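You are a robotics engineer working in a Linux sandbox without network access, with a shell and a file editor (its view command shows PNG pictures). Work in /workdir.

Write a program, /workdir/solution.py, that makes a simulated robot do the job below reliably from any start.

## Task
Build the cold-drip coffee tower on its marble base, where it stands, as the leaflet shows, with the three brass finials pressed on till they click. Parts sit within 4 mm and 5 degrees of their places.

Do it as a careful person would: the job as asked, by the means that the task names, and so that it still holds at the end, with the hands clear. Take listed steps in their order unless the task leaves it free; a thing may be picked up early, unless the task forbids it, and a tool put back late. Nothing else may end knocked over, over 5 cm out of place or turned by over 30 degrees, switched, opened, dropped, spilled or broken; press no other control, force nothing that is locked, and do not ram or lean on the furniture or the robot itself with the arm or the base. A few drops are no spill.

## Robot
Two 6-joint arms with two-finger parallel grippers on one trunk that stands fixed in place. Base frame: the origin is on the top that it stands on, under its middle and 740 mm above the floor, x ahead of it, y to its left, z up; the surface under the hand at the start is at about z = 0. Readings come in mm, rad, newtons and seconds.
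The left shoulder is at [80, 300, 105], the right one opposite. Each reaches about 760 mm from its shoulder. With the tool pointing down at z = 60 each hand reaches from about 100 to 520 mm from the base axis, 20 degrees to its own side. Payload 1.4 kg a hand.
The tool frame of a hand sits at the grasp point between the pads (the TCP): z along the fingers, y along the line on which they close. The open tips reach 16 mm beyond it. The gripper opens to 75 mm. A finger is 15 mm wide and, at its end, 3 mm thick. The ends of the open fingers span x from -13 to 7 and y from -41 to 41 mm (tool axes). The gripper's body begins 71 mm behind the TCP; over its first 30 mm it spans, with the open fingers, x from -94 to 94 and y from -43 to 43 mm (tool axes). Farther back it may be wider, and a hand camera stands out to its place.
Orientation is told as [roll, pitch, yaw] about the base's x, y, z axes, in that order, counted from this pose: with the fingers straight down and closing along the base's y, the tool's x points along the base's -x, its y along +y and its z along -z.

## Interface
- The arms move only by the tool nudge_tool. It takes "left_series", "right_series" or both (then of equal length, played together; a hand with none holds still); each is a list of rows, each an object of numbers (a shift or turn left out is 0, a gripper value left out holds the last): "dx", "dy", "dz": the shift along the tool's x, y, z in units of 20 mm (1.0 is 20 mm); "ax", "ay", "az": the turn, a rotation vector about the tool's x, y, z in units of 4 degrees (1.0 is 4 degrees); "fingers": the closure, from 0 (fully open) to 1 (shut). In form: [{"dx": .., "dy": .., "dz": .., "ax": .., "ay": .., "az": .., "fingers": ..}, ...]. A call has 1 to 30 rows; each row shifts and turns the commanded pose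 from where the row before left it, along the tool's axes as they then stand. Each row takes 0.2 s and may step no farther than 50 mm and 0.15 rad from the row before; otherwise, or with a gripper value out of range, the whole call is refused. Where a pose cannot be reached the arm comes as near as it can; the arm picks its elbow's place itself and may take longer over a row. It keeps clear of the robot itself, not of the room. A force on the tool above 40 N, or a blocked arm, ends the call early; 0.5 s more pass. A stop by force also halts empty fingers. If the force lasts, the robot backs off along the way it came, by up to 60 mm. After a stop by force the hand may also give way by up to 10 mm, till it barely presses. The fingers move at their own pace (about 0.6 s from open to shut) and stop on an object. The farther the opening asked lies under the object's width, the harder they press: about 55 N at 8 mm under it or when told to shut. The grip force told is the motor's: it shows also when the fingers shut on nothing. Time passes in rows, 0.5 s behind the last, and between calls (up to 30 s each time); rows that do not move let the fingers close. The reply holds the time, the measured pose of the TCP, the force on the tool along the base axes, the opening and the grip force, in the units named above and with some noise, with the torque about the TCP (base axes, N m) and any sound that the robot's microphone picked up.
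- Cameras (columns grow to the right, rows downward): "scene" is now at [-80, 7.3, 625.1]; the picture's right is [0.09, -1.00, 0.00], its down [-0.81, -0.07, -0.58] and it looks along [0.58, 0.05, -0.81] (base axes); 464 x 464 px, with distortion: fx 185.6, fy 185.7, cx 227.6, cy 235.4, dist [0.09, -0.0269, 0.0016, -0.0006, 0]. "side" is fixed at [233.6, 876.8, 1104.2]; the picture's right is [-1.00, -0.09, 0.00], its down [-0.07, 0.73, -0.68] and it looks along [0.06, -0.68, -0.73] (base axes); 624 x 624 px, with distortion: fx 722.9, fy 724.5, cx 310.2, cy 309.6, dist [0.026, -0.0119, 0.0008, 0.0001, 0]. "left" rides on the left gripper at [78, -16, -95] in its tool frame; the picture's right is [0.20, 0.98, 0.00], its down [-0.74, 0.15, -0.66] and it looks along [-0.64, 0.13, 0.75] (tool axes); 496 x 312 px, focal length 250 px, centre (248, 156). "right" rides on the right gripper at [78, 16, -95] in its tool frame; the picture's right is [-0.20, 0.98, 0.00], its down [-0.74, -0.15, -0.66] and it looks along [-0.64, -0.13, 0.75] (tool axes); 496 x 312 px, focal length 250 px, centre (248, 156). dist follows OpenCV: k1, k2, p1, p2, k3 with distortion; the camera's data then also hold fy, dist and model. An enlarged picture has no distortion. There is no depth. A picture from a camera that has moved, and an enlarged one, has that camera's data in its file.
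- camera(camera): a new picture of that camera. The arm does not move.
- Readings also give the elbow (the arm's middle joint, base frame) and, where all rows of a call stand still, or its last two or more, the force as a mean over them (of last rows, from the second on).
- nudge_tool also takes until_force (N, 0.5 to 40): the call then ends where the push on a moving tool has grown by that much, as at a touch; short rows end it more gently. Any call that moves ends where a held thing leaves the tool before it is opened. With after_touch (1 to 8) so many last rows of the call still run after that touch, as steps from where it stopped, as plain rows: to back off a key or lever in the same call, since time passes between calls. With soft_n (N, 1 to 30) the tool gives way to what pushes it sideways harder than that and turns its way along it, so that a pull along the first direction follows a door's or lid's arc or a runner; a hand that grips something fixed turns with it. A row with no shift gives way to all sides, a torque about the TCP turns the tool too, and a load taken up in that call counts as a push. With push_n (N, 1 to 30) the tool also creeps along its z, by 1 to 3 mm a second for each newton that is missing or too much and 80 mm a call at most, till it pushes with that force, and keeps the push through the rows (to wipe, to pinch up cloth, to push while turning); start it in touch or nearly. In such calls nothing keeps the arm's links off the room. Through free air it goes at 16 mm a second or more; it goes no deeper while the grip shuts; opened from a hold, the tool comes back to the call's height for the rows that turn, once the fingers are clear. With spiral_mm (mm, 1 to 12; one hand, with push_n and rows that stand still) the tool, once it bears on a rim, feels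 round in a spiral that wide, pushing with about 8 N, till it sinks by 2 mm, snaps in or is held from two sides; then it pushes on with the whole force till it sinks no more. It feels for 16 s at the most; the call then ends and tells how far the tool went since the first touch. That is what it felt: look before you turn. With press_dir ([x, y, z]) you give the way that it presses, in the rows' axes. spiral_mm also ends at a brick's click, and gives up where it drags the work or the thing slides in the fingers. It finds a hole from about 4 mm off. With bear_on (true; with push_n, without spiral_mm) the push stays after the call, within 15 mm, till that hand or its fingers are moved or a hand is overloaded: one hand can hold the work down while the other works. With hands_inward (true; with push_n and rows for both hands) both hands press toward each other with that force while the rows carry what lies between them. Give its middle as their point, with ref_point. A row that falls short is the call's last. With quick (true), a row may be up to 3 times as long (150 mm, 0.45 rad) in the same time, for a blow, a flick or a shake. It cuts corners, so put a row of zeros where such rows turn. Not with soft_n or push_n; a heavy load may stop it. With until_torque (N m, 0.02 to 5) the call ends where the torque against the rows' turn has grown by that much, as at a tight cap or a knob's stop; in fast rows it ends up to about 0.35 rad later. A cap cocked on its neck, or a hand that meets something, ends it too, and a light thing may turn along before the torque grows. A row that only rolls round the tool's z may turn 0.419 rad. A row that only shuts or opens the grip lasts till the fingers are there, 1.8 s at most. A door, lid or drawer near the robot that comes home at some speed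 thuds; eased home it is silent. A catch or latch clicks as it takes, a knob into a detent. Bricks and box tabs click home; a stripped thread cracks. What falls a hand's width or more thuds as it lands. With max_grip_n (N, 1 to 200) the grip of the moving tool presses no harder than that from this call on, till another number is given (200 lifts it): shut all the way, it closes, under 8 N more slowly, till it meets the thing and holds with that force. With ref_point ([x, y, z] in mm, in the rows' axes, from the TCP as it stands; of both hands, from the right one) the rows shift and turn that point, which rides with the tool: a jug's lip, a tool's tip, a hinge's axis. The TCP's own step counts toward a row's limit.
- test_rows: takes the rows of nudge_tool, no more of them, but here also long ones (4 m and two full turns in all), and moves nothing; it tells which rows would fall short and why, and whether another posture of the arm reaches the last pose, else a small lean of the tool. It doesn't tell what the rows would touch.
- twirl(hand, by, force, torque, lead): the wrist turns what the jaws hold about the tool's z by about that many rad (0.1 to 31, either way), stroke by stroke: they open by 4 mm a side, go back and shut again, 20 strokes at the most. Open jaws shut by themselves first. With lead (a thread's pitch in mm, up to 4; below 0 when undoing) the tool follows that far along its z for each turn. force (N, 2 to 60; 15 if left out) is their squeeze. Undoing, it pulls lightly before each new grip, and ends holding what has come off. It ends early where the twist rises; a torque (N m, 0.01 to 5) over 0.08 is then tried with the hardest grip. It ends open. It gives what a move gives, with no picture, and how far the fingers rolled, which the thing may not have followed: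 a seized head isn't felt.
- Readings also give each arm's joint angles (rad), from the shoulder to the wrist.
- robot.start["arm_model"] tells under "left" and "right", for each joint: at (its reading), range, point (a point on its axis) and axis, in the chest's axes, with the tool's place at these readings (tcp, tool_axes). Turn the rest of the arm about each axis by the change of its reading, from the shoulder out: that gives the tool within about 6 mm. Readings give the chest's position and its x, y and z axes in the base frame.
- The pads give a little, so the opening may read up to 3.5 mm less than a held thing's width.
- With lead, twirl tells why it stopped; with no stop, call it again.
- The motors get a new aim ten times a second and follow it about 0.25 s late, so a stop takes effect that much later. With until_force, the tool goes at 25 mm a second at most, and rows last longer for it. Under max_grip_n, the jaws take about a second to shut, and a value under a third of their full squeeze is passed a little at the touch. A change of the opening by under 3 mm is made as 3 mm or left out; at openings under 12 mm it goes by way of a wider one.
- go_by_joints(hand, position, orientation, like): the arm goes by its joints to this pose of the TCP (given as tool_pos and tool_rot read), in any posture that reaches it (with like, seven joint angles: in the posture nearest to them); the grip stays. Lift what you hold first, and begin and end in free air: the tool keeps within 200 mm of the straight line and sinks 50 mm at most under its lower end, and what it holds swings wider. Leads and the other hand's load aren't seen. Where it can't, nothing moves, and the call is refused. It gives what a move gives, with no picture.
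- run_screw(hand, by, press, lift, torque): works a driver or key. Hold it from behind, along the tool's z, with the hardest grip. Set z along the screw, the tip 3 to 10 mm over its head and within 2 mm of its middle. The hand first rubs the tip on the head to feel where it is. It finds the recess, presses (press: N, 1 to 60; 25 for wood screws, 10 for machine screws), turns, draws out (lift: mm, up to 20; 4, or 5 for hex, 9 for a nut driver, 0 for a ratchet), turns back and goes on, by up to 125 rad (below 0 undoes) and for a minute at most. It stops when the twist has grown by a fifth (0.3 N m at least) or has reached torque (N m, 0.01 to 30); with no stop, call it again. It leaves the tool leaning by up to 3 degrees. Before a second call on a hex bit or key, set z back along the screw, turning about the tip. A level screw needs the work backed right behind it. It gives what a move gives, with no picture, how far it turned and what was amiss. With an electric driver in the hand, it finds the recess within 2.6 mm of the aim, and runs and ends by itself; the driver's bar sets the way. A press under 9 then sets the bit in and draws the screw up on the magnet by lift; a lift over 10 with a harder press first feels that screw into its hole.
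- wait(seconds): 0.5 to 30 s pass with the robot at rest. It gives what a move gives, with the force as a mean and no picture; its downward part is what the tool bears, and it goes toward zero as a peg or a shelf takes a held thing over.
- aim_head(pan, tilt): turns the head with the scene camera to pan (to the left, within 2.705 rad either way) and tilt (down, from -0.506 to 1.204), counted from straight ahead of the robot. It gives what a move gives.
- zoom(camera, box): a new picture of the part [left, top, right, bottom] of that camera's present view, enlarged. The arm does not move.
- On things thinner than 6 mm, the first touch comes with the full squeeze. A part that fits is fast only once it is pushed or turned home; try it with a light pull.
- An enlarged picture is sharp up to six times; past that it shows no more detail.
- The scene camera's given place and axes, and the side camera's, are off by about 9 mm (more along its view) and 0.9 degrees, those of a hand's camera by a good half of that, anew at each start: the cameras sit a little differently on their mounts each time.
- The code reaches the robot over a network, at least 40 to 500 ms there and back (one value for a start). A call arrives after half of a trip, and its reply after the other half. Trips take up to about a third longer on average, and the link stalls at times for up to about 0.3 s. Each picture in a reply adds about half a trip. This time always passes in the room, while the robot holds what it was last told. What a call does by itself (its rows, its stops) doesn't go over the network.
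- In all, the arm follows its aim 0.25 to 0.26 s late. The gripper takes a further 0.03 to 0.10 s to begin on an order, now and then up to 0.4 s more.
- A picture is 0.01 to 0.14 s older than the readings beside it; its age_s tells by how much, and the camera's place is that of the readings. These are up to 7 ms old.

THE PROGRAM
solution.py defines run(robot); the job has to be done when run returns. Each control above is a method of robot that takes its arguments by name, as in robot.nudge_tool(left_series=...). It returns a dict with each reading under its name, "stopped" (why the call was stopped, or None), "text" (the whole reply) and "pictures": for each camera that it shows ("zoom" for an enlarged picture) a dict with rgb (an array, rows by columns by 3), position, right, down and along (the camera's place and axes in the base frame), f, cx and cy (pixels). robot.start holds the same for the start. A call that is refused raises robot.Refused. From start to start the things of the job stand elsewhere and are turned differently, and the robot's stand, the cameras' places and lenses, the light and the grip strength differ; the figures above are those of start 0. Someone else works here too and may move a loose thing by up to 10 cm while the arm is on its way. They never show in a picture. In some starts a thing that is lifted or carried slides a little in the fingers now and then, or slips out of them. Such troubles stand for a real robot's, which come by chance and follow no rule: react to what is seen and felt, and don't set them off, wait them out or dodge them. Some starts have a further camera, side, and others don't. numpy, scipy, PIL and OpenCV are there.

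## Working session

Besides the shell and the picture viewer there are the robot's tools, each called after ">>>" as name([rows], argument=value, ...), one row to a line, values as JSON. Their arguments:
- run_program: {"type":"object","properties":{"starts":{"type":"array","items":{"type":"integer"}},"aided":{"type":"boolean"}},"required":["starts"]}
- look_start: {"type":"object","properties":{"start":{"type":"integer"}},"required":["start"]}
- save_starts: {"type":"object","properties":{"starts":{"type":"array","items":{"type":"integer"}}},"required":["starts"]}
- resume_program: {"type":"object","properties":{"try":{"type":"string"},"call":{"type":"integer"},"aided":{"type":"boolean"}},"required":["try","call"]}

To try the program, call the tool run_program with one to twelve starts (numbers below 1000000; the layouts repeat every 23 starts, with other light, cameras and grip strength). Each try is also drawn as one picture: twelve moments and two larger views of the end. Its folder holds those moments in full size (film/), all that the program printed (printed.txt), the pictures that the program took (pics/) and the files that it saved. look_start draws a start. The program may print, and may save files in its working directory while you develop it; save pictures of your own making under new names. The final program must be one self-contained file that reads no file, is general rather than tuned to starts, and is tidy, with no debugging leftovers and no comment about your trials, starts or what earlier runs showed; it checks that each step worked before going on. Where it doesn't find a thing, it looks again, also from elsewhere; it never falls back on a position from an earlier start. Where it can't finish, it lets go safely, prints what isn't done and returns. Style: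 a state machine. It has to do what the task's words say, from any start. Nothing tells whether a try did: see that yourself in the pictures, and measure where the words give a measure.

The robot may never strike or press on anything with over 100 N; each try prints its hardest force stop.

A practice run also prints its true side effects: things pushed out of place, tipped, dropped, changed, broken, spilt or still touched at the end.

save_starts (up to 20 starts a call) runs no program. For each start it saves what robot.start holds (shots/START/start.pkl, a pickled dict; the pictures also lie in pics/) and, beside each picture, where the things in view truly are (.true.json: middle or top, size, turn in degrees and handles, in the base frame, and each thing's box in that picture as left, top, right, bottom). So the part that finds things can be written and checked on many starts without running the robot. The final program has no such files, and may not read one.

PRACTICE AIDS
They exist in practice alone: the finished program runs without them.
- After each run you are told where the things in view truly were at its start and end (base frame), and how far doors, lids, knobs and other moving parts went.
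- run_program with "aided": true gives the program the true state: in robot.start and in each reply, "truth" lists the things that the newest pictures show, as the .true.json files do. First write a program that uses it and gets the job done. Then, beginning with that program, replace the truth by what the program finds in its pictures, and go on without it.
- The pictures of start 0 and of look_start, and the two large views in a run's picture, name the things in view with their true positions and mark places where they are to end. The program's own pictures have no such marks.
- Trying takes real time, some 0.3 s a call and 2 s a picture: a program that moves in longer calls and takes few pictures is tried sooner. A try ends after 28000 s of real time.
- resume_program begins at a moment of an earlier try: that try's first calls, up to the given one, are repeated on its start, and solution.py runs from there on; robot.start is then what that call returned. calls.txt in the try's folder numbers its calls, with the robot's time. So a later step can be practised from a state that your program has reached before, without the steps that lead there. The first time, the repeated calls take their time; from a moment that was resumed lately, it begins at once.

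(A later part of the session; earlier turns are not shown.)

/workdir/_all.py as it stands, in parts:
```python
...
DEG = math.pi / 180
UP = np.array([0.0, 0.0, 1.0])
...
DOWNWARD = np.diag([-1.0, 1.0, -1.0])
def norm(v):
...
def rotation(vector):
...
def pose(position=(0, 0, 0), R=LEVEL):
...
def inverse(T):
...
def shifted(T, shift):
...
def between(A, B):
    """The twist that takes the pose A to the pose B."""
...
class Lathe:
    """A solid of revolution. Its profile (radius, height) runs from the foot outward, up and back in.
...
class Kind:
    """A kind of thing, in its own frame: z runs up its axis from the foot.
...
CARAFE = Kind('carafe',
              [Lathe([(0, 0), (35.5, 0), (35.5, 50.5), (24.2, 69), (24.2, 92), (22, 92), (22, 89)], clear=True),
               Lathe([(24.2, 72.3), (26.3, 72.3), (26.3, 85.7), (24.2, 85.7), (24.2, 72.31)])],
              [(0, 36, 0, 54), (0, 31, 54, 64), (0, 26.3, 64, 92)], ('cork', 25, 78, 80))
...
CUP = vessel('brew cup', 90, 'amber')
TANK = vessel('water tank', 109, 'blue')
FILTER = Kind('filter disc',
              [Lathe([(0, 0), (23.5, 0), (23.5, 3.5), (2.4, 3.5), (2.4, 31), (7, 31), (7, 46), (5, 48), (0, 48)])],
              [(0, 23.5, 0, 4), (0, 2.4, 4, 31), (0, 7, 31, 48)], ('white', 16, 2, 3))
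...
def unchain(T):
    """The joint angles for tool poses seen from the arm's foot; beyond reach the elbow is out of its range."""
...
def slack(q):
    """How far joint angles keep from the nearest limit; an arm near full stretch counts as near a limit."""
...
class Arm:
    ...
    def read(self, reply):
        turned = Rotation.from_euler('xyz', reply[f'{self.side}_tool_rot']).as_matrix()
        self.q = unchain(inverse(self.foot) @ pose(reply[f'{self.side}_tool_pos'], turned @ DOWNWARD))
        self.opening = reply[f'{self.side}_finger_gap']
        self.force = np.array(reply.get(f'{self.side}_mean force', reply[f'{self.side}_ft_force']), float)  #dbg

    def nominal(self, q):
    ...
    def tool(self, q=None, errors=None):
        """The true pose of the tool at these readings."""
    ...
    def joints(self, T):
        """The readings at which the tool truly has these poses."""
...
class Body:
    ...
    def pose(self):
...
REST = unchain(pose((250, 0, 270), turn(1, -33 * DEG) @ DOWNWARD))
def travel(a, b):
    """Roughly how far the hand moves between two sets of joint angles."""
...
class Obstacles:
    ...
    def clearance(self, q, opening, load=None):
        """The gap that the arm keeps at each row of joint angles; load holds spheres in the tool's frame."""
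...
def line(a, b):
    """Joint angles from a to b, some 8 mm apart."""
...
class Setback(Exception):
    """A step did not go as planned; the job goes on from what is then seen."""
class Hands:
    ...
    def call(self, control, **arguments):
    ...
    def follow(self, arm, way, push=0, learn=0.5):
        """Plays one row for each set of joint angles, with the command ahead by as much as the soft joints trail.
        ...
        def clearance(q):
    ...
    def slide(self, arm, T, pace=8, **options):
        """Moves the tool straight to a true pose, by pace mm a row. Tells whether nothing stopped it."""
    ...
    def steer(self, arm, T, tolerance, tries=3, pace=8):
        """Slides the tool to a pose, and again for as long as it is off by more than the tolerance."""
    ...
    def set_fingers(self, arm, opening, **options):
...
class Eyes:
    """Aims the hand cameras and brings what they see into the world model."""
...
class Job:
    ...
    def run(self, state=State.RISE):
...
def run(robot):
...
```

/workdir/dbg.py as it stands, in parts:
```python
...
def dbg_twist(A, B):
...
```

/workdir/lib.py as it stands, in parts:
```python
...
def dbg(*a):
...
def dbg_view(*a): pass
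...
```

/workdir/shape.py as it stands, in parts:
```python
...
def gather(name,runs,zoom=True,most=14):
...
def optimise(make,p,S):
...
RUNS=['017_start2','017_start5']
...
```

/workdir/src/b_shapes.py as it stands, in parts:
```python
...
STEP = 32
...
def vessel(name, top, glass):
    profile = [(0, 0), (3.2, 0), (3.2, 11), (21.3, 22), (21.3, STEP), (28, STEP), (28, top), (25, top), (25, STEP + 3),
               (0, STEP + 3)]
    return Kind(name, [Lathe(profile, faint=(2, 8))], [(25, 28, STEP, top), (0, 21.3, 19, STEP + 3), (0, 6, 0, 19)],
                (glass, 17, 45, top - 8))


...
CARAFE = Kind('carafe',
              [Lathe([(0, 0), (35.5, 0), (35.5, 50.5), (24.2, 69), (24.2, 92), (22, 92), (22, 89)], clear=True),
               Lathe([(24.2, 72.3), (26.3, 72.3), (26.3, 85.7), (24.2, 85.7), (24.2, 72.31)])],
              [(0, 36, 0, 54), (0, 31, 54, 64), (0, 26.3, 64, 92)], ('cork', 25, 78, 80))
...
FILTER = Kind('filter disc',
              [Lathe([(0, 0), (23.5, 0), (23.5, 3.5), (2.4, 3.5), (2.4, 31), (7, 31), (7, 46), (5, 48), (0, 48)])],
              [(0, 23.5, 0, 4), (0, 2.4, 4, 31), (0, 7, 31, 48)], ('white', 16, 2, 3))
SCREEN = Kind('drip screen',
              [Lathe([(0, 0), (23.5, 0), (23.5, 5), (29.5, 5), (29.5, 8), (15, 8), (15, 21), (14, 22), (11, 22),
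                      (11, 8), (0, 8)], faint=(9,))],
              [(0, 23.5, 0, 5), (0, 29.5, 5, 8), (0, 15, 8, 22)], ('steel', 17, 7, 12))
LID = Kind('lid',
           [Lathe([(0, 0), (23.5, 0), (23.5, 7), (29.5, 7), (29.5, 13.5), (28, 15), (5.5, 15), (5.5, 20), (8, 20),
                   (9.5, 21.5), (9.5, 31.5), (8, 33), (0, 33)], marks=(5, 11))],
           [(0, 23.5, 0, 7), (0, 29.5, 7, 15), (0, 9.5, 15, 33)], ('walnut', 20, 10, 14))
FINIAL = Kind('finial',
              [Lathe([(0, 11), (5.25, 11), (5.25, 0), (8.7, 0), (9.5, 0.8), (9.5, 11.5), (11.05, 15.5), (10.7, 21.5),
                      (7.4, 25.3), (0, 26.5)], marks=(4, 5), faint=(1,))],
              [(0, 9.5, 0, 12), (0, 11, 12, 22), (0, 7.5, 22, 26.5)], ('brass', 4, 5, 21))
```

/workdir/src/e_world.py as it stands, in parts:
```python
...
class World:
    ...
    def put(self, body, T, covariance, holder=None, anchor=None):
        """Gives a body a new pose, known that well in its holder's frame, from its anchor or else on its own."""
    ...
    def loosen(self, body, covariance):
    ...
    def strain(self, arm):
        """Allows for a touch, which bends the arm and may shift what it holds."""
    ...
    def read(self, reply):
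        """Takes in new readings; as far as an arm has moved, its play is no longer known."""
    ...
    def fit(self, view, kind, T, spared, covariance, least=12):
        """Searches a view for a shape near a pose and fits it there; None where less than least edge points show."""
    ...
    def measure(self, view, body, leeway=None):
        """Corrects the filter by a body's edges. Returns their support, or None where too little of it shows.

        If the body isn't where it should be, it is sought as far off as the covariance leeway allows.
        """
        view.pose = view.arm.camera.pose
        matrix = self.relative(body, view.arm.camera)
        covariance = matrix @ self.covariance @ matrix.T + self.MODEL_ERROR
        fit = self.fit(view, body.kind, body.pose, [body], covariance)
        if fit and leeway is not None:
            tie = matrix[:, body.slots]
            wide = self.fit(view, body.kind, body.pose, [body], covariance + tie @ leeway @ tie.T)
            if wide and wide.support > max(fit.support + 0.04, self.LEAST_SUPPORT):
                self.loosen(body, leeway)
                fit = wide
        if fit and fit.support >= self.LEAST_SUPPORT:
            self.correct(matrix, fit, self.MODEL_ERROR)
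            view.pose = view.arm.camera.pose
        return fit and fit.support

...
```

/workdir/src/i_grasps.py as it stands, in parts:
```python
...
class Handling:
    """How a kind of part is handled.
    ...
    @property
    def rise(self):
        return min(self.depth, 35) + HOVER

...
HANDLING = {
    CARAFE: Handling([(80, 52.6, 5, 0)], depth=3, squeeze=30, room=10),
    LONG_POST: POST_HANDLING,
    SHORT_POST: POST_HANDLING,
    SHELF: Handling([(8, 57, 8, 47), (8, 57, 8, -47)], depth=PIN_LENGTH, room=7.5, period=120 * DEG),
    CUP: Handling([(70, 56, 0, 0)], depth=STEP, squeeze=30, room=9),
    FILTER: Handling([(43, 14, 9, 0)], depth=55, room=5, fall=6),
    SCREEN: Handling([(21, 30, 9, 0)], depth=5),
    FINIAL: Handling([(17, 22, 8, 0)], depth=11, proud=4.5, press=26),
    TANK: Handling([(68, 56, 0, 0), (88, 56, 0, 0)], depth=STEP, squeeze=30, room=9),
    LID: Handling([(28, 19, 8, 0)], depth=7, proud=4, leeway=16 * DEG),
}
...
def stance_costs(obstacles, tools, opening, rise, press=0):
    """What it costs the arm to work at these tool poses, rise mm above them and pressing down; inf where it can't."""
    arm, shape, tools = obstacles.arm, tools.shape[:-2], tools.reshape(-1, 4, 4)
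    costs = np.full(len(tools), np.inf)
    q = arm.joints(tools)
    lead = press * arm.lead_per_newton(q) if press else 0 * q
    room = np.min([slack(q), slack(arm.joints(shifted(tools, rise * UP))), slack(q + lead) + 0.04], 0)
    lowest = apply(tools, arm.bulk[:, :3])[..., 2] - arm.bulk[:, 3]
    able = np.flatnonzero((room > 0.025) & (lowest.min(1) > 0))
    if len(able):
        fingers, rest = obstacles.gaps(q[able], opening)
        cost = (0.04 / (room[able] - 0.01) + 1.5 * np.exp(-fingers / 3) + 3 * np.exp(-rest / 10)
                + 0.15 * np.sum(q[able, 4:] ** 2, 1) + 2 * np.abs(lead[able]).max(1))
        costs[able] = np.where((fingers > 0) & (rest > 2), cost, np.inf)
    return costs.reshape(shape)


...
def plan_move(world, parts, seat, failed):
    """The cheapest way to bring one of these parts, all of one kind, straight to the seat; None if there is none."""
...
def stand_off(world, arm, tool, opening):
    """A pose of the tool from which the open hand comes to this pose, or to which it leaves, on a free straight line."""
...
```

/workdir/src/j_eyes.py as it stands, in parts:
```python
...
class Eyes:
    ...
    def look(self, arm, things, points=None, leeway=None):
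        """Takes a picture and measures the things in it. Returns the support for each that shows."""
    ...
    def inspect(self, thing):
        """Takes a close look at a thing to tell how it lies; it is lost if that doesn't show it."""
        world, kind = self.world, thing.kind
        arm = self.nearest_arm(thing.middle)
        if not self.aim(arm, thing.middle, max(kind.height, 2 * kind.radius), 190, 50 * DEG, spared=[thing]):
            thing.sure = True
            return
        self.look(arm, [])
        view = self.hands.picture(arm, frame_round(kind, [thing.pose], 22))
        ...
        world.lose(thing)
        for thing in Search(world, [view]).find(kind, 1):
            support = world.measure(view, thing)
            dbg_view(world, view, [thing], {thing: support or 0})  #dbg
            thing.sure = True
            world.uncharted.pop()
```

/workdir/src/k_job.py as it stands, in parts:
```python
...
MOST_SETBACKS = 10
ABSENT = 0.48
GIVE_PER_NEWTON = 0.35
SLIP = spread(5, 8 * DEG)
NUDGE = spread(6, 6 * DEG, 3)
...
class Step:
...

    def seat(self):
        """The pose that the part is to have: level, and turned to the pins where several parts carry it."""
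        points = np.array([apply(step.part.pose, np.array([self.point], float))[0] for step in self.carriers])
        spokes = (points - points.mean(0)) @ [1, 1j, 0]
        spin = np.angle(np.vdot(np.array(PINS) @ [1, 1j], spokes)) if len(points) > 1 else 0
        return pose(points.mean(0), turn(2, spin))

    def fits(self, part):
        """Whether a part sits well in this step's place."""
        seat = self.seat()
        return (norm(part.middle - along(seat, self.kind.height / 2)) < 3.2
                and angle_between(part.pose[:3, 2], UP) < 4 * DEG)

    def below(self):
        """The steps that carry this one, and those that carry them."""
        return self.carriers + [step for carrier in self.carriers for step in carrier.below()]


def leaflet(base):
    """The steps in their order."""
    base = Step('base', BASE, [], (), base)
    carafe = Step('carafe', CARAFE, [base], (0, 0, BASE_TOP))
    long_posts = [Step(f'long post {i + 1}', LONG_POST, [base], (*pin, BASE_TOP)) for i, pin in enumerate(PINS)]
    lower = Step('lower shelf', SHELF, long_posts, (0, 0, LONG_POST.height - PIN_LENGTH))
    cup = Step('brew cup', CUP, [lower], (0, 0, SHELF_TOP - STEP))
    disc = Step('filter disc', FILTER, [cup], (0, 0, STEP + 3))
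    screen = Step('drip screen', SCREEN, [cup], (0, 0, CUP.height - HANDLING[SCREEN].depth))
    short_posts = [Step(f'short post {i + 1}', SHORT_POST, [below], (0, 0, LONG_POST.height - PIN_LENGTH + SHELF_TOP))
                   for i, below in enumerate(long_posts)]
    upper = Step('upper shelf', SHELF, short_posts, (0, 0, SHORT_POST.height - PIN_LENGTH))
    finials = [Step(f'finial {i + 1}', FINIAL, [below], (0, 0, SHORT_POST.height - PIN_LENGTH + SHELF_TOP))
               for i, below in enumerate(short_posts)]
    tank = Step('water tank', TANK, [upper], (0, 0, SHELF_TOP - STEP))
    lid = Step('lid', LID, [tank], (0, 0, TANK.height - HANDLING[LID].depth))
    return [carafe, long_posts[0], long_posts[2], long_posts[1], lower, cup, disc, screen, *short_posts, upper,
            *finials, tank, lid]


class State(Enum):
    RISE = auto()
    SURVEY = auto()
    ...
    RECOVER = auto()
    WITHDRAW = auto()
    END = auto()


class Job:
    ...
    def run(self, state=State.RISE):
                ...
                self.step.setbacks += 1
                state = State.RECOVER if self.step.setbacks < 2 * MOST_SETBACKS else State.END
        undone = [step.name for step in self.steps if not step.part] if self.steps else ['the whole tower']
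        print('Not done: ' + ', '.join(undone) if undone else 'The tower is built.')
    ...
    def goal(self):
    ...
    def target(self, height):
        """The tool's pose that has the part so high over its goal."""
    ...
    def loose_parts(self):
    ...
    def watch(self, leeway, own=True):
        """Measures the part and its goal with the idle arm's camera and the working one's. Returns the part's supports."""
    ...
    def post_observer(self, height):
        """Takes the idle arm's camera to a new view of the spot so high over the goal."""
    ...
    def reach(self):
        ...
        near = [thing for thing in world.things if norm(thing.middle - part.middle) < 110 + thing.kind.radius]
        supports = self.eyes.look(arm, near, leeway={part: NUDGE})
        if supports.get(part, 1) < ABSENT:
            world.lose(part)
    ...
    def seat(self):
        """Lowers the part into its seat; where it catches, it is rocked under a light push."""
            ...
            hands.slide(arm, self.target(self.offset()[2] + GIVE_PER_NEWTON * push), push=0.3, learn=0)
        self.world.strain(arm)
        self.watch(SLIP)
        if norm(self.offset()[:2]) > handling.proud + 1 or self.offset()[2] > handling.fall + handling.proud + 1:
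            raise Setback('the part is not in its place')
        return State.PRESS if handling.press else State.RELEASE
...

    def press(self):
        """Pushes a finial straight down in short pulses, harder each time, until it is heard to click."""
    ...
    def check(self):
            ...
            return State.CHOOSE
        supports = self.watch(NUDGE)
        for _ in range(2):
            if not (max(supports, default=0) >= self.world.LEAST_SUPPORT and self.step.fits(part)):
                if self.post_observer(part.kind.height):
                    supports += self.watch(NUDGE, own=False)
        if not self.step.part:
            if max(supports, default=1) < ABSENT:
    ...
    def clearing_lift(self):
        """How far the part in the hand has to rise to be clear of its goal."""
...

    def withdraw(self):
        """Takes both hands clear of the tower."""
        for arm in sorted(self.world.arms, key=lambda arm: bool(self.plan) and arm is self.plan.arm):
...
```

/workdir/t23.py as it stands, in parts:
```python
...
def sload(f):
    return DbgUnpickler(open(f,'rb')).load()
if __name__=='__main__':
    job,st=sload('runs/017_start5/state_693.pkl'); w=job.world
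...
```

View /workdir/v/shape_lid.png

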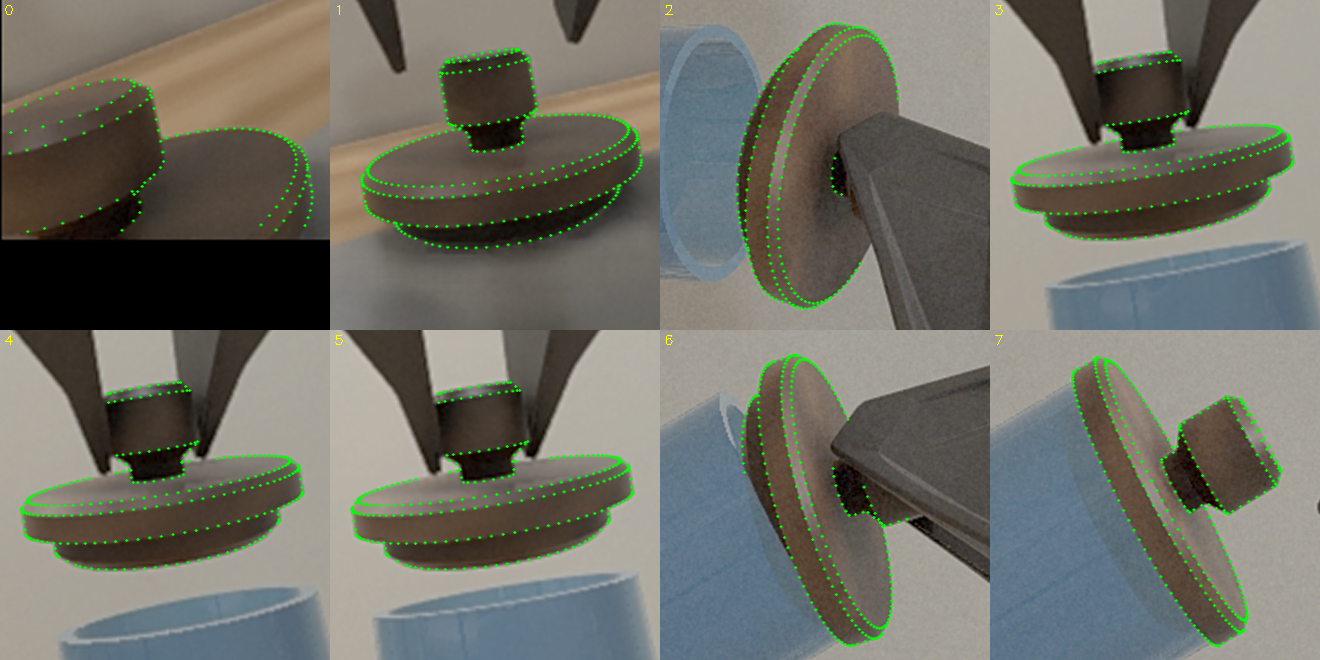

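```bash
cd /workdir; cat >> shape.py <<'EOF'
  if sys.argv[1] in('tank','cup'):
    K0=TANK if sys.argv[1]=='tank' else CUP
    def make(a,b,c,d,e,f,g,h,i,j):
        return Kind(K0.name,[Lathe([(0,0),(a,0),(j,b),(c,d),(c,e),(f,e),(f,g),(h,g),(h,i),(0,i)],faint=(2,8))],K0.tubes)
    optimise(make,dict(a=3.2,b=11,c=21.3,d=22,e=32,f=28,g=K0.height,h=25,i=35,j=3.2),gather(K0.name,RUNS,False,20))
  if sys.argv[1]=='carafe':
    def make(a,b,c,d,e,f,g,h,i,j):
        return Kind('carafe',[Lathe([(0,0),(a,0),(a,b),(c,d),(c,e),(f,e),(f,j)],clear=True),Lathe([(c,g),(h,g),(h,i),(c,i),(c,g+.01)])],CARAFE.tubes)
    optimise(make,dict(a=35.5,b=50.5,c=24.2,d=69,e=92,f=22,g=72.3,h=26.3,i=85.7,j=89),gather('carafe',RUNS,False,20))
  if sys.argv[1]=='filter':
    def make(a,b,c,d,e,f,g,h):
        return Kind('filter disc',[Lathe([(0,0),(a,0),(a,b),(c,b),(c,d),(e,d),(e,f),(g,h),(0,h)])],FILTER.tubes)
    optimise(make,dict(a=23.5,b=3.5,c=2.4,d=31,e=7,f=46,g=5,h=48),gather('filter',RUNS,False,20))
EOF
for k in tank cup carafe filter; do echo $k; python shape.py $k; done; ls v/shape_*
```

```text
tank
old [0.84 0.72 0.72 0.74 0.71 0.72 0.73 0.86 0.84 0.86 0.83 0.8  0.68 0.74 0.73 0.75 0.85 0.83 0.86 0.85] 20
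start [0.84 0.72 0.72 0.73 0.71 0.72 0.73 0.86 0.84 0.86 0.83 0.82 0.68 0.74 0.74 0.75 0.85 0.83 0.86 0.85]
1 0.565 {'a': 2.2, 'b': 9, 'c': 22.3, 'd': 22, 'e': 32, 'f': 28, 'g': np.float64(109.0), 'h': 25, 'i': 35, 'j': 3.2} [0.84 0.8  0.77 0.81 0.76 0.8  0.79 0.85 0.84 0.86 0.83 0.8  0.75 0.74 0.78 0.75 0.85 0.83 0.86 0.85]
0.5 0.584 {'a': 2.2, 'b': 8.0, 'c': 22.3, 'd': 21.5, 'e': 32, 'f': 28, 'g': np.float64(109.0), 'h': 24.5, 'i': 35, 'j': 3.2} [0.84 0.81 0.77 0.81 0.8  0.8  0.79 0.83 0.85 0.86 0.82 0.79 0.78 0.74 0.8  0.73 0.85 0.83 0.86 0.85]
0.25 0.592 {'a': 2.45, 'b': 8.0, 'c': 22.3, 'd': 21.5, 'e': 32, 'f': 28, 'g': np.float64(109.0), 'h': 24.75, 'i': 35, 'j': 3.2} [0.84 0.81 0.78 0.81 0.79 0.8  0.79 0.85 0.85 0.86 0.83 0.8  0.77 0.74 0.81 0.74 0.86 0.83 0.86 0.85]
cup
old [0.79 0.73 0.69 0.71 0.83 0.83 0.84 0.77 0.76 0.85 0.81 0.63 0.64 0.81 0.8  0.83 0.85 0.79 0.78 0.82] 20
start [0.78 0.73 0.69 0.71 0.83 0.83 0.84 0.76 0.76 0.85 0.81 0.63 0.64 0.81 0.8  0.83 0.85 0.79 0.78 0.82]
1 0.523 {'a': 2.2, 'b': 10, 'c': 21.3, 'd': 21, 'e': 33, 'f': 28, 'g': np.float64(90.0), 'h': 25, 'i': 35, 'j': 4.2} [0.79 0.8  0.77 0.78 0.82 0.83 0.83 0.77 0.76 0.85 0.75 0.74 0.73 0.79 0.77 0.83 0.84 0.78 0.78 0.82]
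0.5 0.545 {'a': 3.2, 'b': 9.5, 'c': 21.3, 'd': 21, 'e': 32.5, 'f': 28, 'g': np.float64(90.0), 'h': 25, 'i': 35, 'j': 4.2} [0.79 0.82 0.8  0.78 0.83 0.83 0.84 0.76 0.76 0.85 0.8  0.77 0.77 0.79 0.79 0.83 0.85 0.78 0.77 0.82]
0.25 0.55 {'a': 3.2, 'b': 9.5, 'c': 21.55, 'd': 21.25, 'e': 32.5, 'f': 28, 'g': np.float64(90.0), 'h': 25, 'i': 35, 'j': 4.2} [0.79 0.82 0.81 0.8  0.83 0.83 0.84 0.77 0.76 0.85 0.8  0.77 0.77 0.79 0.79 0.83 0.85 0.78 0.77 0.82]
carafe
old [0.73 0.71 0.7  0.73 0.68 0.7  0.71 0.72 0.76 0.72 0.65 0.61 0.74 0.76 0.7  0.66 0.71 0.71 0.71 0.76] 20
start [0.73 0.71 0.71 0.74 0.68 0.7  0.71 0.73 0.76 0.72 0.65 0.61 0.74 0.76 0.7  0.66 0.71 0.71 0.71 0.77]
1 0.398 {'a': 35.5, 'b': 50.5, 'c': 24.2, 'd': 70, 'e': 92, 'f': 22, 'g': 72.3, 'h': 26.3, 'i': 85.7, 'j': 89} [0.74 0.71 0.7  0.74 0.68 0.69 0.71 0.72 0.76 0.72 0.64 0.59 0.74 0.76 0.71 0.66 0.71 0.71 0.71 0.77]
0.5 0.406 {'a': 35.5, 'b': 50.0, 'c': 24.2, 'd': 70, 'e': 92, 'f': 22, 'g': 71.8, 'h': 26.3, 'i': 85.7, 'j': 89} [0.76 0.72 0.7  0.73 0.69 0.7  0.7  0.73 0.76 0.73 0.65 0.6  0.75 0.74 0.72 0.69 0.72 0.72 0.72 0.76]
0.25 0.421 {'a': 35.75, 'b': 50.0, 'c': 24.45, 'd': 70, 'e': 91.75, 'f': 22, 'g': 71.8, 'h': 26.3, 'i': 85.7, 'j': 89} [0.77 0.74 0.69 0.74 0.7  0.71 0.71 0.74 0.74 0.72 0.6  0.58 0.76 0.74 0.72 0.69 0.71 0.72 0.73 0.75]
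filter
old [0.84 0.82 0.83 0.86 0.82 0.87 0.82 0.79 0.81 0.86 0.8  0.86] 12
start [0.84 0.82 0.83 0.86 0.82 0.87 0.82 0.79 0.81 0.86 0.8  0.86]
1 0.73 {'a': 23.5, 'b': 3.5, 'c': 2.4, 'd': 31, 'e': 7, 'f': 45, 'g': 5, 'h': 47} [0.85 0.82 0.84 0.86 0.84 0.87 0.83 0.78 0.82 0.86 0.81 0.86]
0.5 0.741 {'a': 23.5, 'b': 3.5, 'c': 2.4, 'd': 30.5, 'e': 7, 'f': 44.0, 'g': 4.5, 'h': 47} [0.85 0.83 0.85 0.86 0.85 0.88 0.83 0.78 0.82 0.86 0.81 0.87]
0.25 0.762 {'a': 23.5, 'b': 3.25, 'c': 2.4, 'd': 30.5, 'e': 7, 'f': 43.5, 'g': 4.25, 'h': 46.75} [0.86 0.83 0.85 0.87 0.85 0.87 0.83 0.79 0.82 0.87 0.82 0.87]
v/shape_bre.png
v/shape_car.png
v/shape_fil.png
v/shape_lid.png
v/shape_scr.png
v/shape_wat.png
```

```bash
cd /workdir; python -c "
import cv2,numpy as np
cv2.imwrite('v/m2.png',np.vstack([cv2.imread('v/shape_wat.png'),cv2.imread('v/shape_car.png')]))"
```

```text
(no output)
```

View /workdir/v/m2.png

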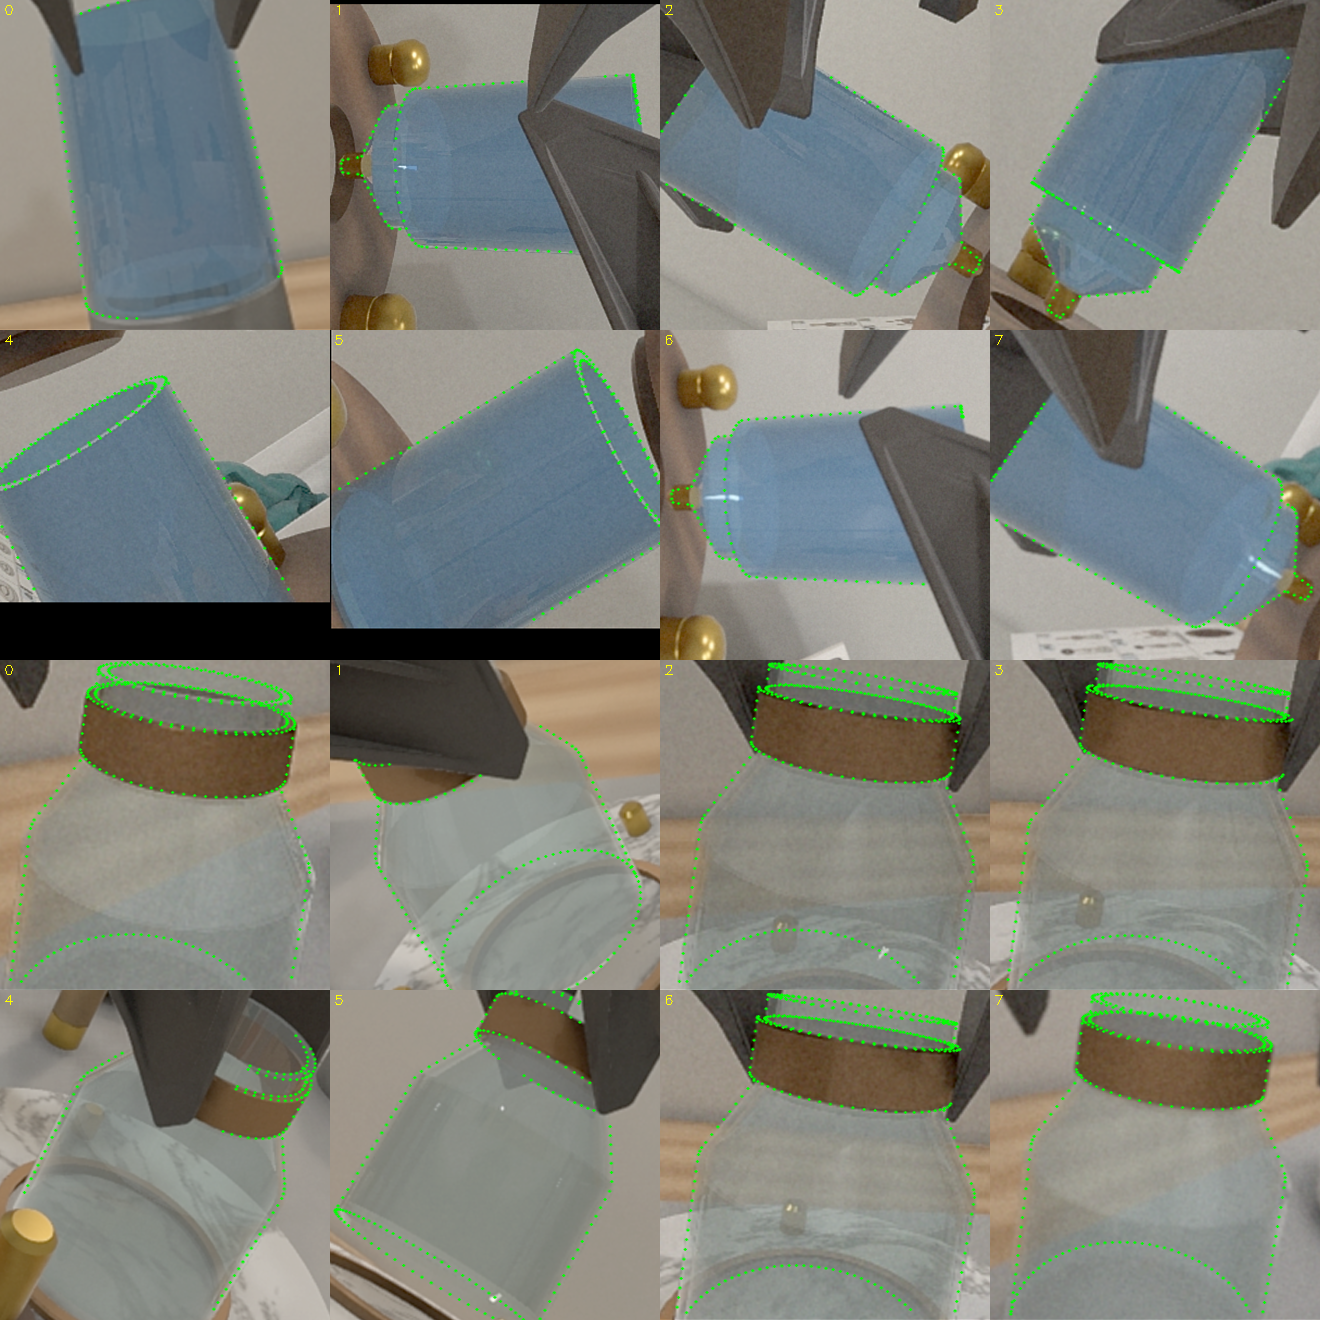

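```bash
cd /workdir; for r in 017_start2 017_start5; do grep -A1 "^\[REACH" runs/$r/log.txt | grep "  v" | cut -c1-170; done
```

```text
   v024 l lock 0.76 carafe:0.75 marble:0.78 brew:0.79 long:0.84
   v047 l lock 0.81 shelf:0.86 long:0.85 long:0.85 long:0.88
   v063 l lock 0.76 marble:0.80 long:0.85 shelf:0.86 long:0.83
   v074 l lock 0.74 carafe:0.67 long:0.88 mat:0.75 marble:0.71 shelf:0.86
   v085 l lock 0.8 shelf:0.83
   v096 l lock 0.8 brew:0.82 filter:0.83
   v107 l lock 0.83 filter:0.83
   v118 r lock 0.66 drip:0.69 lid:0.58 shelf:0.85
   v129 l lock 0.78 shelf:0.84 short:0.87 short:0.86 short:0.88 marble:0.73
   v140 r lock 0.77 marble:0.72 shelf:0.85 short:0.85 mat:0.80 shelf:0.81 long:0.84 short:0.87
   v151 r lock 0.75 marble:0.73 short:0.87 long:0.76 carafe:0.75 shelf:0.83 mat:0.83 shelf:0.79 water:0.82
   v162 r lock 0.76 shelf:0.85
   v173 l lock 0.71 finial:0.74 finial:0.73
   v184 l lock 0.8 finial:0.77
   v195 r lock 0.74 finial:0.74
   v206 r lock 0.78 lid:0.74 water:0.84
   v231 r lock 0.68 lid:0.62
   v040 l lock 0.72 carafe:0.70 marble:0.75 brew:0.75 long:0.85
   v051 l lock 0.77 shelf:0.83 long:0.79 long:0.78 long:0.83
   v062 l lock 0.75 marble:0.80 long:0.84 long:0.84 shelf:0.81
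   v073 l lock 0.74 carafe:0.68 marble:0.70 long:0.87 mat:0.78 shelf:0.85
   v084 l lock 0.74 shelf:0.82
   v095 l lock 0.73 brew:0.82
   v106 l lock 0.81 filter:0.82
   v117 r lock 0.58 drip:0.74 shelf:0.87 lid:0.81
   v128 l lock 0.78 shelf:0.81 short:0.86 short:0.83 short:0.86 marble:0.66
   v139 r lock 0.77 marble:0.76 shelf:0.83 short:0.85 mat:0.79 shelf:0.79 short:0.87 long:0.83
   v150 r lock 0.75 marble:0.76 short:0.88 carafe:0.77 long:0.79 shelf:0.84 mat:0.84 shelf:0.81 water:0.82
   v161 r lock 0.79 shelf:0.86
   v172 r lock 0.78 finial:0.76
   v183 l lock 0.73 finial:0.74 finial:0.74
   v202 l lock 0.68 marble:0.72 finial:0.68
   v213 r lock 0.81 water:0.85 lid:0.73
   v231 r lock 0.66 lid:0.62
```

```bash
cd /workdir; python - <<'EOF'
def sub(f,a,b):
    s=open(f).read(); assert s.count(a)==1,(f,a,s.count(a)); open(f,'w').write(s.replace(a,b))
b='src/b_shapes.py'
sub(b,"""[(0, 0), (3.2, 0), (3.2, 11), (21.3, 22), (21.3, STEP), (28, STEP), (28, top), (25, top), (25, STEP + 3),
               (0, STEP + 3)]""","""[(0, 0), (2.8, 0), (3.6, 8.7), (21.6, 21.3), (21.6, STEP), (28, STEP), (28, top), (25, top),
               (25, STEP + 3), (0, STEP + 3)]""")
sub(b,"[Lathe([(0, 0), (23.5, 0), (23.5, 3.5), (2.4, 3.5), (2.4, 31), (7, 31), (7, 46), (5, 48), (0, 48)])],","[Lathe([(0, 0), (23.5, 0), (23.5, 3.3), (2.4, 3.3), (2.4, 30.5), (7, 30.5), (7, 44), (4.3, 47), (0, 47)])],")
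sub(b,"(0, 7, 31, 48)]","(0, 7, 31, 47)]")
sub(b,"""[Lathe([(0, 0), (23.5, 0), (23.5, 5), (29.5, 5), (29.5, 8), (15, 8), (15, 21), (14, 22), (11, 22),
                      (11, 8), (0, 8)], faint=(9,))],""","""[Lathe([(0, 0), (21.5, 0), (23.3, 1), (23.3, 5.2), (29.5, 5.2), (29.5, 8), (15, 8), (15, 21.3),
                      (14, 22.3), (10.8, 22.3), (10.8, 8), (0, 8)], faint=(10,))],""")
sub(b,"""[Lathe([(0, 0), (23.5, 0), (23.5, 7), (29.5, 7), (29.5, 13.5), (28, 15), (5.5, 15), (5.5, 20), (8, 20),
                   (9.5, 21.5), (9.5, 31.5), (8, 33), (0, 33)], marks=(5, 11))],
           [(0, 23.5, 0, 7), (0, 29.5, 7, 15), (0, 9.5, 15, 33)], ('walnut', 20, 10, 14))""","""[Lathe([(0, 0), (21.8, 0), (24, 1.8), (24, 7), (29.5, 7), (29.5, 12), (28, 13.5), (5.8, 13.5), (5.8, 17),
                   (9.8, 20), (9.8, 31), (8, 33), (0, 33)], marks=(1, 5, 6, 9, 10, 11))],
           [(0, 24, 0, 7), (0, 29.5, 7, 13.5), (0, 9.8, 13.5, 33)], ('walnut', 20, 9, 13))""")
sub(b,"[Lathe([(0, 0), (35.5, 0), (35.5, 50.5), (24.2, 69), (24.2, 92), (22, 92), (22, 89)], clear=True),","[Lathe([(0, 0), (35.6, 0), (35.6, 50), (24.3, 70), (24.3, 92), (22, 92), (22, 89)], clear=True),")
sub(b,"Lathe([(24.2, 72.3), (26.3, 72.3), (26.3, 85.7), (24.2, 85.7), (24.2, 72.31)])],","Lathe([(24.3, 72), (26.3, 72), (26.3, 85.8), (24.3, 85.8), (24.3, 72.01)])],")
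g='src/i_grasps.py'
sub(g,"FILTER: Handling([(43, 14, 9, 0)]","FILTER: Handling([(42, 14, 9, 0)]")
sub(g,"FINIAL: Handling([(17, 22, 8, 0)], depth=11, proud=4.5, press=26)","FINIAL: Handling([(17, 22, 8, 0), (17, 22, 11.5, 0)], depth=11, proud=4.5, room=6.5, press=26)")
sub(g,"LID: Handling([(28, 19, 8, 0)]","LID: Handling([(26.5, 19.6, 8, 0)]")
sub(g,"np.where((fingers > 0) & (rest > 2), cost, np.inf)","np.where((fingers > -1) & (rest > 2), cost, np.inf)")
sub('src/e_world.py',"wide.support > max(fit.support + 0.04, self.LEAST_SUPPORT):\n                self.loosen(body, leeway)","wide.support > max(fit.support + 0.1, self.LEAST_SUPPORT):\n                dbg('   WIDE', body.kind.name, round(fit.support, 2), round(wide.support, 2), wide.step[:3].round(1), (wide.step[3:] / DEG).round(1))  #dbg\n                self.loosen(body, leeway)")
k='src/k_job.py'
s=open(k).read()
a=s.index("    def seat(self):\n        \"\"\"Lowers the part into its seat"); e=s.index("    def press(self):")
s=s[:a]+'''    def seat(self):
        """Lowers the part into its seat; where it catches, it is rocked under a light push."""
        hands, arm, handling = self.hands, self.plan.arm, self.handling
        hands.steer(arm, self.target(handling.depth + 6), 1, 2)
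        self.watch(SLIP)
        hands.steer(arm, self.target(handling.depth + 3), 0.6, 4)
        hands.heard = ''
        height, push = self.lower(), 0
        while height > handling.fall + handling.proud:
            push += 1.5
            if push > 6:
                raise Setback('the part does not go into its place')
            height = self.rock(height, push)
        if push:
            hands.slide(arm, self.target(height), push=0.3, learn=0)
        self.world.strain(arm)

        def seated():
            offset = self.offset()
            return max(norm(offset[:2]), offset[2] - handling.fall) < handling.proud + 1

        self.confirm(seated, SLIP)
        if not seated():
            raise Setback('the part is not in its place')
        return State.PRESS if handling.press else State.RELEASE

    def lower(self):
        """Goes down, in short steps at the seat's mouth, till the part is home or stays behind. Returns its height."""
        arm, handling = self.plan.arm, self.handling
        aim = height = self.offset()[2]
        while height > handling.fall + 0.8 and height - aim < 7:
            aim = min(aim, height) - min(5 if height > handling.depth - 4 else 12, height - handling.fall + 3)
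            if not self.hands.slide(arm, self.target(aim), 3, learn=0):
                raise Setback('the hand was stopped as it lowered the part')
            height = self.offset()[2]
            dbg('   aim %.1f' % aim, 'reads', dbg_twist(self.goal() @ self.fit, self.plan.part.pose), 'F', arm.force)  #dbg
            arm.sag = arm.sag + 0.3 * (arm.joints(self.target(height)) - arm.q)
        return height

    def rock(self, height, push):
        """Circles the part under a push, so that its chamfers guide it, for as long as it sinks. Returns its height."""
        arm, a = self.plan.arm, np.arange(15) * math.pi / 3
        circles = (2 + push / 2) * np.sin(a * 3 / 14)[:, None] * np.c_[np.cos(a), np.sin(a), 0 * a]
        before = np.inf
        while self.handling.fall + 0.8 < height < before - 1.5:
            if not self.hands.follow(arm, arm.joints(shifted(self.target(height), circles)), push=push, learn=0):
                raise Setback('the hand was stopped as it rocked the part')
            before, height = height, self.offset()[2] + GIVE_PER_NEWTON * push
            dbg('   push', push, 'reads', dbg_twist(self.goal() @ self.fit, self.plan.part.pose), 'F', arm.force)  #dbg
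        return height

'''+s[e:]
open(k,'w').write(s)
sub(k,'''        supports = self.watch(NUDGE)
        for _ in range(2):
            if not (max(supports, default=0) >= self.world.LEAST_SUPPORT and self.step.fits(part)):
                if self.post_observer(part.kind.height):
                    supports += self.watch(NUDGE, own=False)
''','''        supports = self.confirm(lambda: self.step.fits(part), NUDGE)
''')
sub(k,'''    def rise(self):
''','''    def confirm(self, test, leeway):
        """Watches the part at its goal; from two more sides if it shows badly or fails the test. Returns its supports."""
        supports = self.watch(leeway)
        for _ in range(2):
            if max(supports, default=0) >= self.world.LEAST_SUPPORT and test():
                break
            self.world.loosen(self.plan.part, leeway / 9)
            if self.post_observer(self.plan.part.kind.height / 2):
                supports += self.watch(leeway, own=False)
        return supports

    def rise(self):
''')
sub(k,'''        supports = self.eyes.look(arm, near, leeway={part: NUDGE})
''','''        supports = self.eyes.look(arm, list(dict.fromkeys(near + self.loose_parts())), leeway={part: NUDGE})
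        for thing in self.loose_parts():
            thing.sure = supports.get(thing, 1) >= ABSENT
''')
sub(k,'''        world.strain(arm)
        self.hands.slide(arm, shifted(arm.tool(), self.clearing_lift() * UP), 5, learn=0)
''','''        world.strain(arm)
        world.loosen(part, SLIP / 4)
        self.hands.slide(arm, shifted(arm.tool(), self.clearing_lift() * UP), 5, learn=0)
''')
sub(k,'''                state = State.RECOVER if self.step.setbacks < 2 * MOST_SETBACKS else State.END
''','''                state = State.RECOVER if self.step.setbacks < 2 * MOST_SETBACKS else GIVING_UP.get(state, State.LET_GO)
''')
sub(k,'''    WITHDRAW = auto()
    END = auto()
''','''    LET_GO = auto()
    WITHDRAW = auto()
    END = auto()


GIVING_UP = {State.LET_GO: State.WITHDRAW, State.WITHDRAW: State.END}
''')
sub(k,'''    def withdraw(self):
''','''    def let_go(self):
        """Gives up: a part that is still in a hand is lowered till it touches something, and let go there."""
        for arm in self.world.arms:
            if arm.held:
                aim = arm.tool()
                while (arm.tool() - aim)[2, 3] < 12 and self.hands.slide(arm, aim := shifted(aim, -10 * UP), 4, learn=0):
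                    pass
                self.hands.slide(arm, arm.tool(), learn=0)
                self.hands.set_fingers(arm, HANDLING[arm.held.kind].opening)
                self.world.put(arm.held, arm.held.pose, NUDGE)
                arm.held, arm.sag = None, self.empty_sag
                self.hands.slide(arm, stand_off(self.world, arm, arm.tool(), arm.opening), 6)
        return State.WITHDRAW

    def withdraw(self):
''')
sub('src/j_eyes.py','''            support = world.measure(view, thing)
            dbg_view(world, view, [thing], {thing: support or 0})  #dbg
''','''            world.measure(view, thing)
            dbg_view(world, view, [thing], {})  #dbg
''')
EOF
python - <<'EOF'
import os; os.chdir('/workdir')
exec(open('t23.py').read().split("if __name__")[0])
job,st=sload('runs/017_start5/state_693.pkl'); w=job.world
step=next(s for s in job.steps if not s.part); part=[t for t in job.loose_parts() if t.kind is FINIAL][0]
for dz in (1,0,-1,-2):
  for dx in (-3,0,3,6):
    T=part.local; part.local=shifted(T,np.array([dx,0,dz])); p=plan_move(w,[part],step.seat(),[]); part.local=T
    print(dz,dx,p and (round(p.cost,1),p.arm.side),end='; ')
  print()
EOF
```

```text
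1 -3 (np.float64(2.4), 'left'); 1 0 (np.float64(2.5), 'left'); 1 3 (np.float64(2.5), 'left'); 1 6 (np.float64(2.5), 'left'); 
0 -3 (np.float64(2.4), 'left'); 0 0 (np.float64(2.7), 'left'); 0 3 (np.float64(2.7), 'left'); 0 6 (np.float64(2.7), 'left'); 
-1 -3 (np.float64(2.4), 'left'); -1 0 (np.float64(3.0), 'left'); -1 3 (np.float64(3.0), 'left'); -1 6 (np.float64(3.0), 'left'); 
-2 -3 (np.float64(2.6), 'left'); -2 0 (np.float64(3.4), 'left'); -2 3 (np.float64(3.4), 'left'); -2 6 (np.float64(3.4), 'left'); 
```

```bash
cd /workdir; cat > fake.py <<'EOF'
# kinematic smoke test of the state machine: vision stubbed, a perfect arm
exec(open('t23.py').read().split("if __name__")[0])
class Fake:
    class Refused(Exception): pass
    def __init__(s,job,floor=None):
        s.job=job; s.T={a.side:a.nominal(a.command) for a in job.world.arms}; s.gap={a.side:a.opening for a in job.world.arms}; s.t=job.world.readings['time']; s.n=0; s.floor=floor
    def reply(s):
        s.n+=1; s.t+=0.8; r={'time':s.t,'stopped':None,'heard':'snap'}
        for a in s.job.world.arms:
            k=a.side; T=s.T[k].copy()
            if s.floor and a.held and s.job.plan:
                h=((a.tool(unchain(inverse(a.foot)@T))@a.held.local)-s.job.goal())[:3,3]
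                if norm(h[:2])<30 and h[2]<s.floor(s): T[2,3]+=s.floor(s)-h[2]
            r[k+'_tool_pos']=T[:3,3]; r[k+'_tool_rot']=Rotation.from_matrix(T[:3,:3]@DOWNWARD).as_euler('xyz'); r[k+'_finger_gap']=s.gap[k]; r[k+'_ft_force']=[0,0,0]
        return r
    def wait(s,seconds): s.t+=seconds; return s.reply()
    def nudge_tool(s,**kw):
        for k in ('left','right'):
            rows=kw.get(k+'_series',[]); assert len(rows)<=30
            for r in rows:
                d=np.array([r.get(x,0) for x in ('dx','dy','dz')])*20; a=np.array([r.get(x,0) for x in ('ax','ay','az')])*4*DEG
                assert norm(d)<=50 and norm(a)<=.15
                s.T[k]=s.T[k]@pose(d,rotation(a)); s.t+=.2
                if 'fingers' in r: s.gap[k]=75*(1-r['fingers']) if r['fingers']<1 else HANDLING[s.job.plan.part.kind].grips[0][1]-1
        return s.reply()
def dbg_call(*a): pass
def dbg_twist(A, B):
    d = between(A, B); return '%s %s' % (d[:3].round(1), (d[3:] / DEG).round(1))
def dbg_state(job,state): dbg('[%s]'%state.name,round(job.robot.t))
def look(self,arm,things,points=None,leeway=None): self.hands.call('wait',seconds=.5); return {t:0.8 for t in things}
def inspect(self,thing): thing.sure=True
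Eyes.look=look; Eyes.inspect=inspect
def play(f,floor=None,edit=None):
    job,st=sload(f); job.robot=job.hands.robot=Fake(job,floor)
    if edit: edit(job)
    job.run(State[st]); print('calls',job.robot.n,'time',round(job.robot.t),'cpu',round(time.process_time())); return job
if __name__=='__main__':
    play('runs/017_start5/state_128.pkl',lambda s:0)
    VERBOSE[0]=False
    play('runs/017_start5/state_829.pkl',lambda s:9)
EOF
time python fake.py 2>&1 | tail -40
```

```text
Traceback (most recent call last):
  File "/workdir/fake.py", line 38, in <module>
    play('runs/017_start5/state_128.pkl',lambda s:0)
    ~~~~^^^^^^^^^^^^^^^^^^^^^^^^^^^^^^^^^^^^^^^^^^^^
  File "/workdir/fake.py", line 36, in play
    job.run(State[st]); print('calls',job.robot.n,'time',round(job.robot.t),'cpu',round(time.process_time())); return job
    ~~~~~~~^^^^^^^^^^^
  File "/workdir/_all.py", line 1880, in run
    dbg_state(self, state)  #dbg
    ^^^^^^^^^
NameError: name 'dbg_state' is not defined
real	0m0.313s
user	0m0.444s
sys	0m0.020s
```

```bash
cd /workdir; sed -i 's/^Eyes.look=look; Eyes.inspect=inspect/Eyes.look=look; Eyes.inspect=inspect\nimport lib; lib.dbg_state,lib.dbg_call,lib.dbg_twist=dbg_state,dbg_call,dbg_twist/' fake.py; time python fake.py 2>&1 | tail -40
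```

```text
The tower is built.
calls 623 time 1567 cpu 29
The tower is built.
calls 41 time 1674 cpu 30
real	0m29.169s
user	0m29.354s
sys	0m0.356s
```

```bash
cd /workdir; cat > t24.py <<'EOF'
exec(open('fake.py').read().split("if __name__=='__main__':\n    play")[0])
job=play('runs/017_start5/state_829.pkl',lambda s:17)
print([a.held for a in job.world.arms],[travel(a.q,REST) for a in job.world.arms])
EOF
time python t24.py 2>&1 | tail -30
```

```text
lid: the part is not in its place
lid: the part is not in its place
lid: the part is not in its place
lid: the part is not in its place
lid: the left arm has no free way
lid: the left arm has no free way
lid: the part is not in its place
lid: the left arm has no free way
lid: the left arm has no free way
lid: the left arm has no free way
lid: the part is not in its place
lid: the part is not in its place
lid: the part is not in its place
lid: the part is not in its place
lid: the part is not in its place
lid: the part is not in its place
lid: the part is not in its place
lid: the part is not in its place
lid: the part is not in its place
lid: the part is not in its place
Not done: lid
calls 449 time 2540 cpu 52
[None, None] [np.float64(3.279025345616455), np.float64(2.4437004889885383)]
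real	0m51.494s
user	0m45.137s
sys	0m6.505s
```

```bash
cd /workdir; cat > t24.py <<'EOF'
exec(open('fake.py').read().split("if __name__=='__main__':\n    play")[0])
old=lib.route
def route2(clearance,start,goal):
    t=time.time(); w=old(clearance,start,goal)
    if w is None:
        print('NO WAY',clearance(np.array([start,goal])),start,goal,slack(start),slack(goal),round(time.time()-t,1)); 
        print(clearance(line(start,goal)).round())
        raise KeyError
    return w
lib.route=route2
VERBOSE[0]=True
job=play('runs/017_start5/state_829.pkl',lambda s:17)
EOF
time python t24.py 2>&1 | grep -v "steer\|aim\|push" | tail -30
```

```text
   offset [-1.1 -2.4 16.9] [-0.3  0.  -0.2] F [0. 0. 0.] doubt 7.57
   offset [-2.6 -1.  16.6] [-0.1  0.4  0. ] F [0. 0. 0.] doubt 7.79
NO WAY [60.   24.69] [ 0.   -0.28  1.52  1.34  0.    0.  ] [-1.25  0.18  2.12 -0.18 -0.83  1.45] 0.19984301375005442 0.6104444282341417 3.8
[ 60.  60.  60.  60.  60.  60.  60.  60.  60.  60.  60.  60.  60.  60.  60.  60.  60.  60.  60.  60.  60.  60.  60.  60.  60.  60.  60.  60.  60.  60.  60.  60.  55.
  51.  47.  44.  40.  36.  33.  30.  26.  23.  20.  17.  15.  13.  12.  11.   9.   6.   3.   1.  -3.  -6.  -8. -11. -13. -14. -17. -18. -16. -18. -18. -16. -14. -14.
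 -16. -18. -19. -20. -18. -17. -16. -14. -13. -14. -19. -22. -18. -13. -10.  -8.  -6.  -7.  -7.  -7.  -7.  -6.  -5.  -4.  -4.  -2.  -3.  -2.  -0.   5.   2.   0.  -1.
   0.   2.   4.   7.  11.  15.  20.  25.]
Traceback (most recent call last):
  File "/workdir/t24.py", line 12, in <module>
    job=play('runs/017_start5/state_829.pkl',lambda s:17)
  File "<string>", line 37, in play
  File "/workdir/_all.py", line 1882, in run
    state = getattr(self, state.name.lower())()
  File "/workdir/_all.py", line 2091, in seat
    self.confirm(seated, SLIP)
    ~~~~~~~~~~~~^^^^^^^^^^^^^^
  File "/workdir/_all.py", line 1939, in confirm
    if self.post_observer(self.plan.part.kind.height / 2):
       ~~~~~~~~~~~~~~~~~~^^^^^^^^^^^^^^^^^^^^^^^^^^^^^^^^
  File "/workdir/_all.py", line 1929, in post_observer
                         200, 35 * DEG, [arm.camera.pose[:3, 3]], [part])
                         ^^^^^^^^^^^^^^^^^^^^^^^^^^^^^^^^^^^^^^^^^^^^^^^^
  File "/workdir/_all.py", line 1366, in go
    way = route(clearance, arm.q, goal)
  File "/workdir/t24.py", line 8, in route2
    raise KeyError
KeyError
real	0m13.631s
user	0m11.651s
sys	0m2.173s
```

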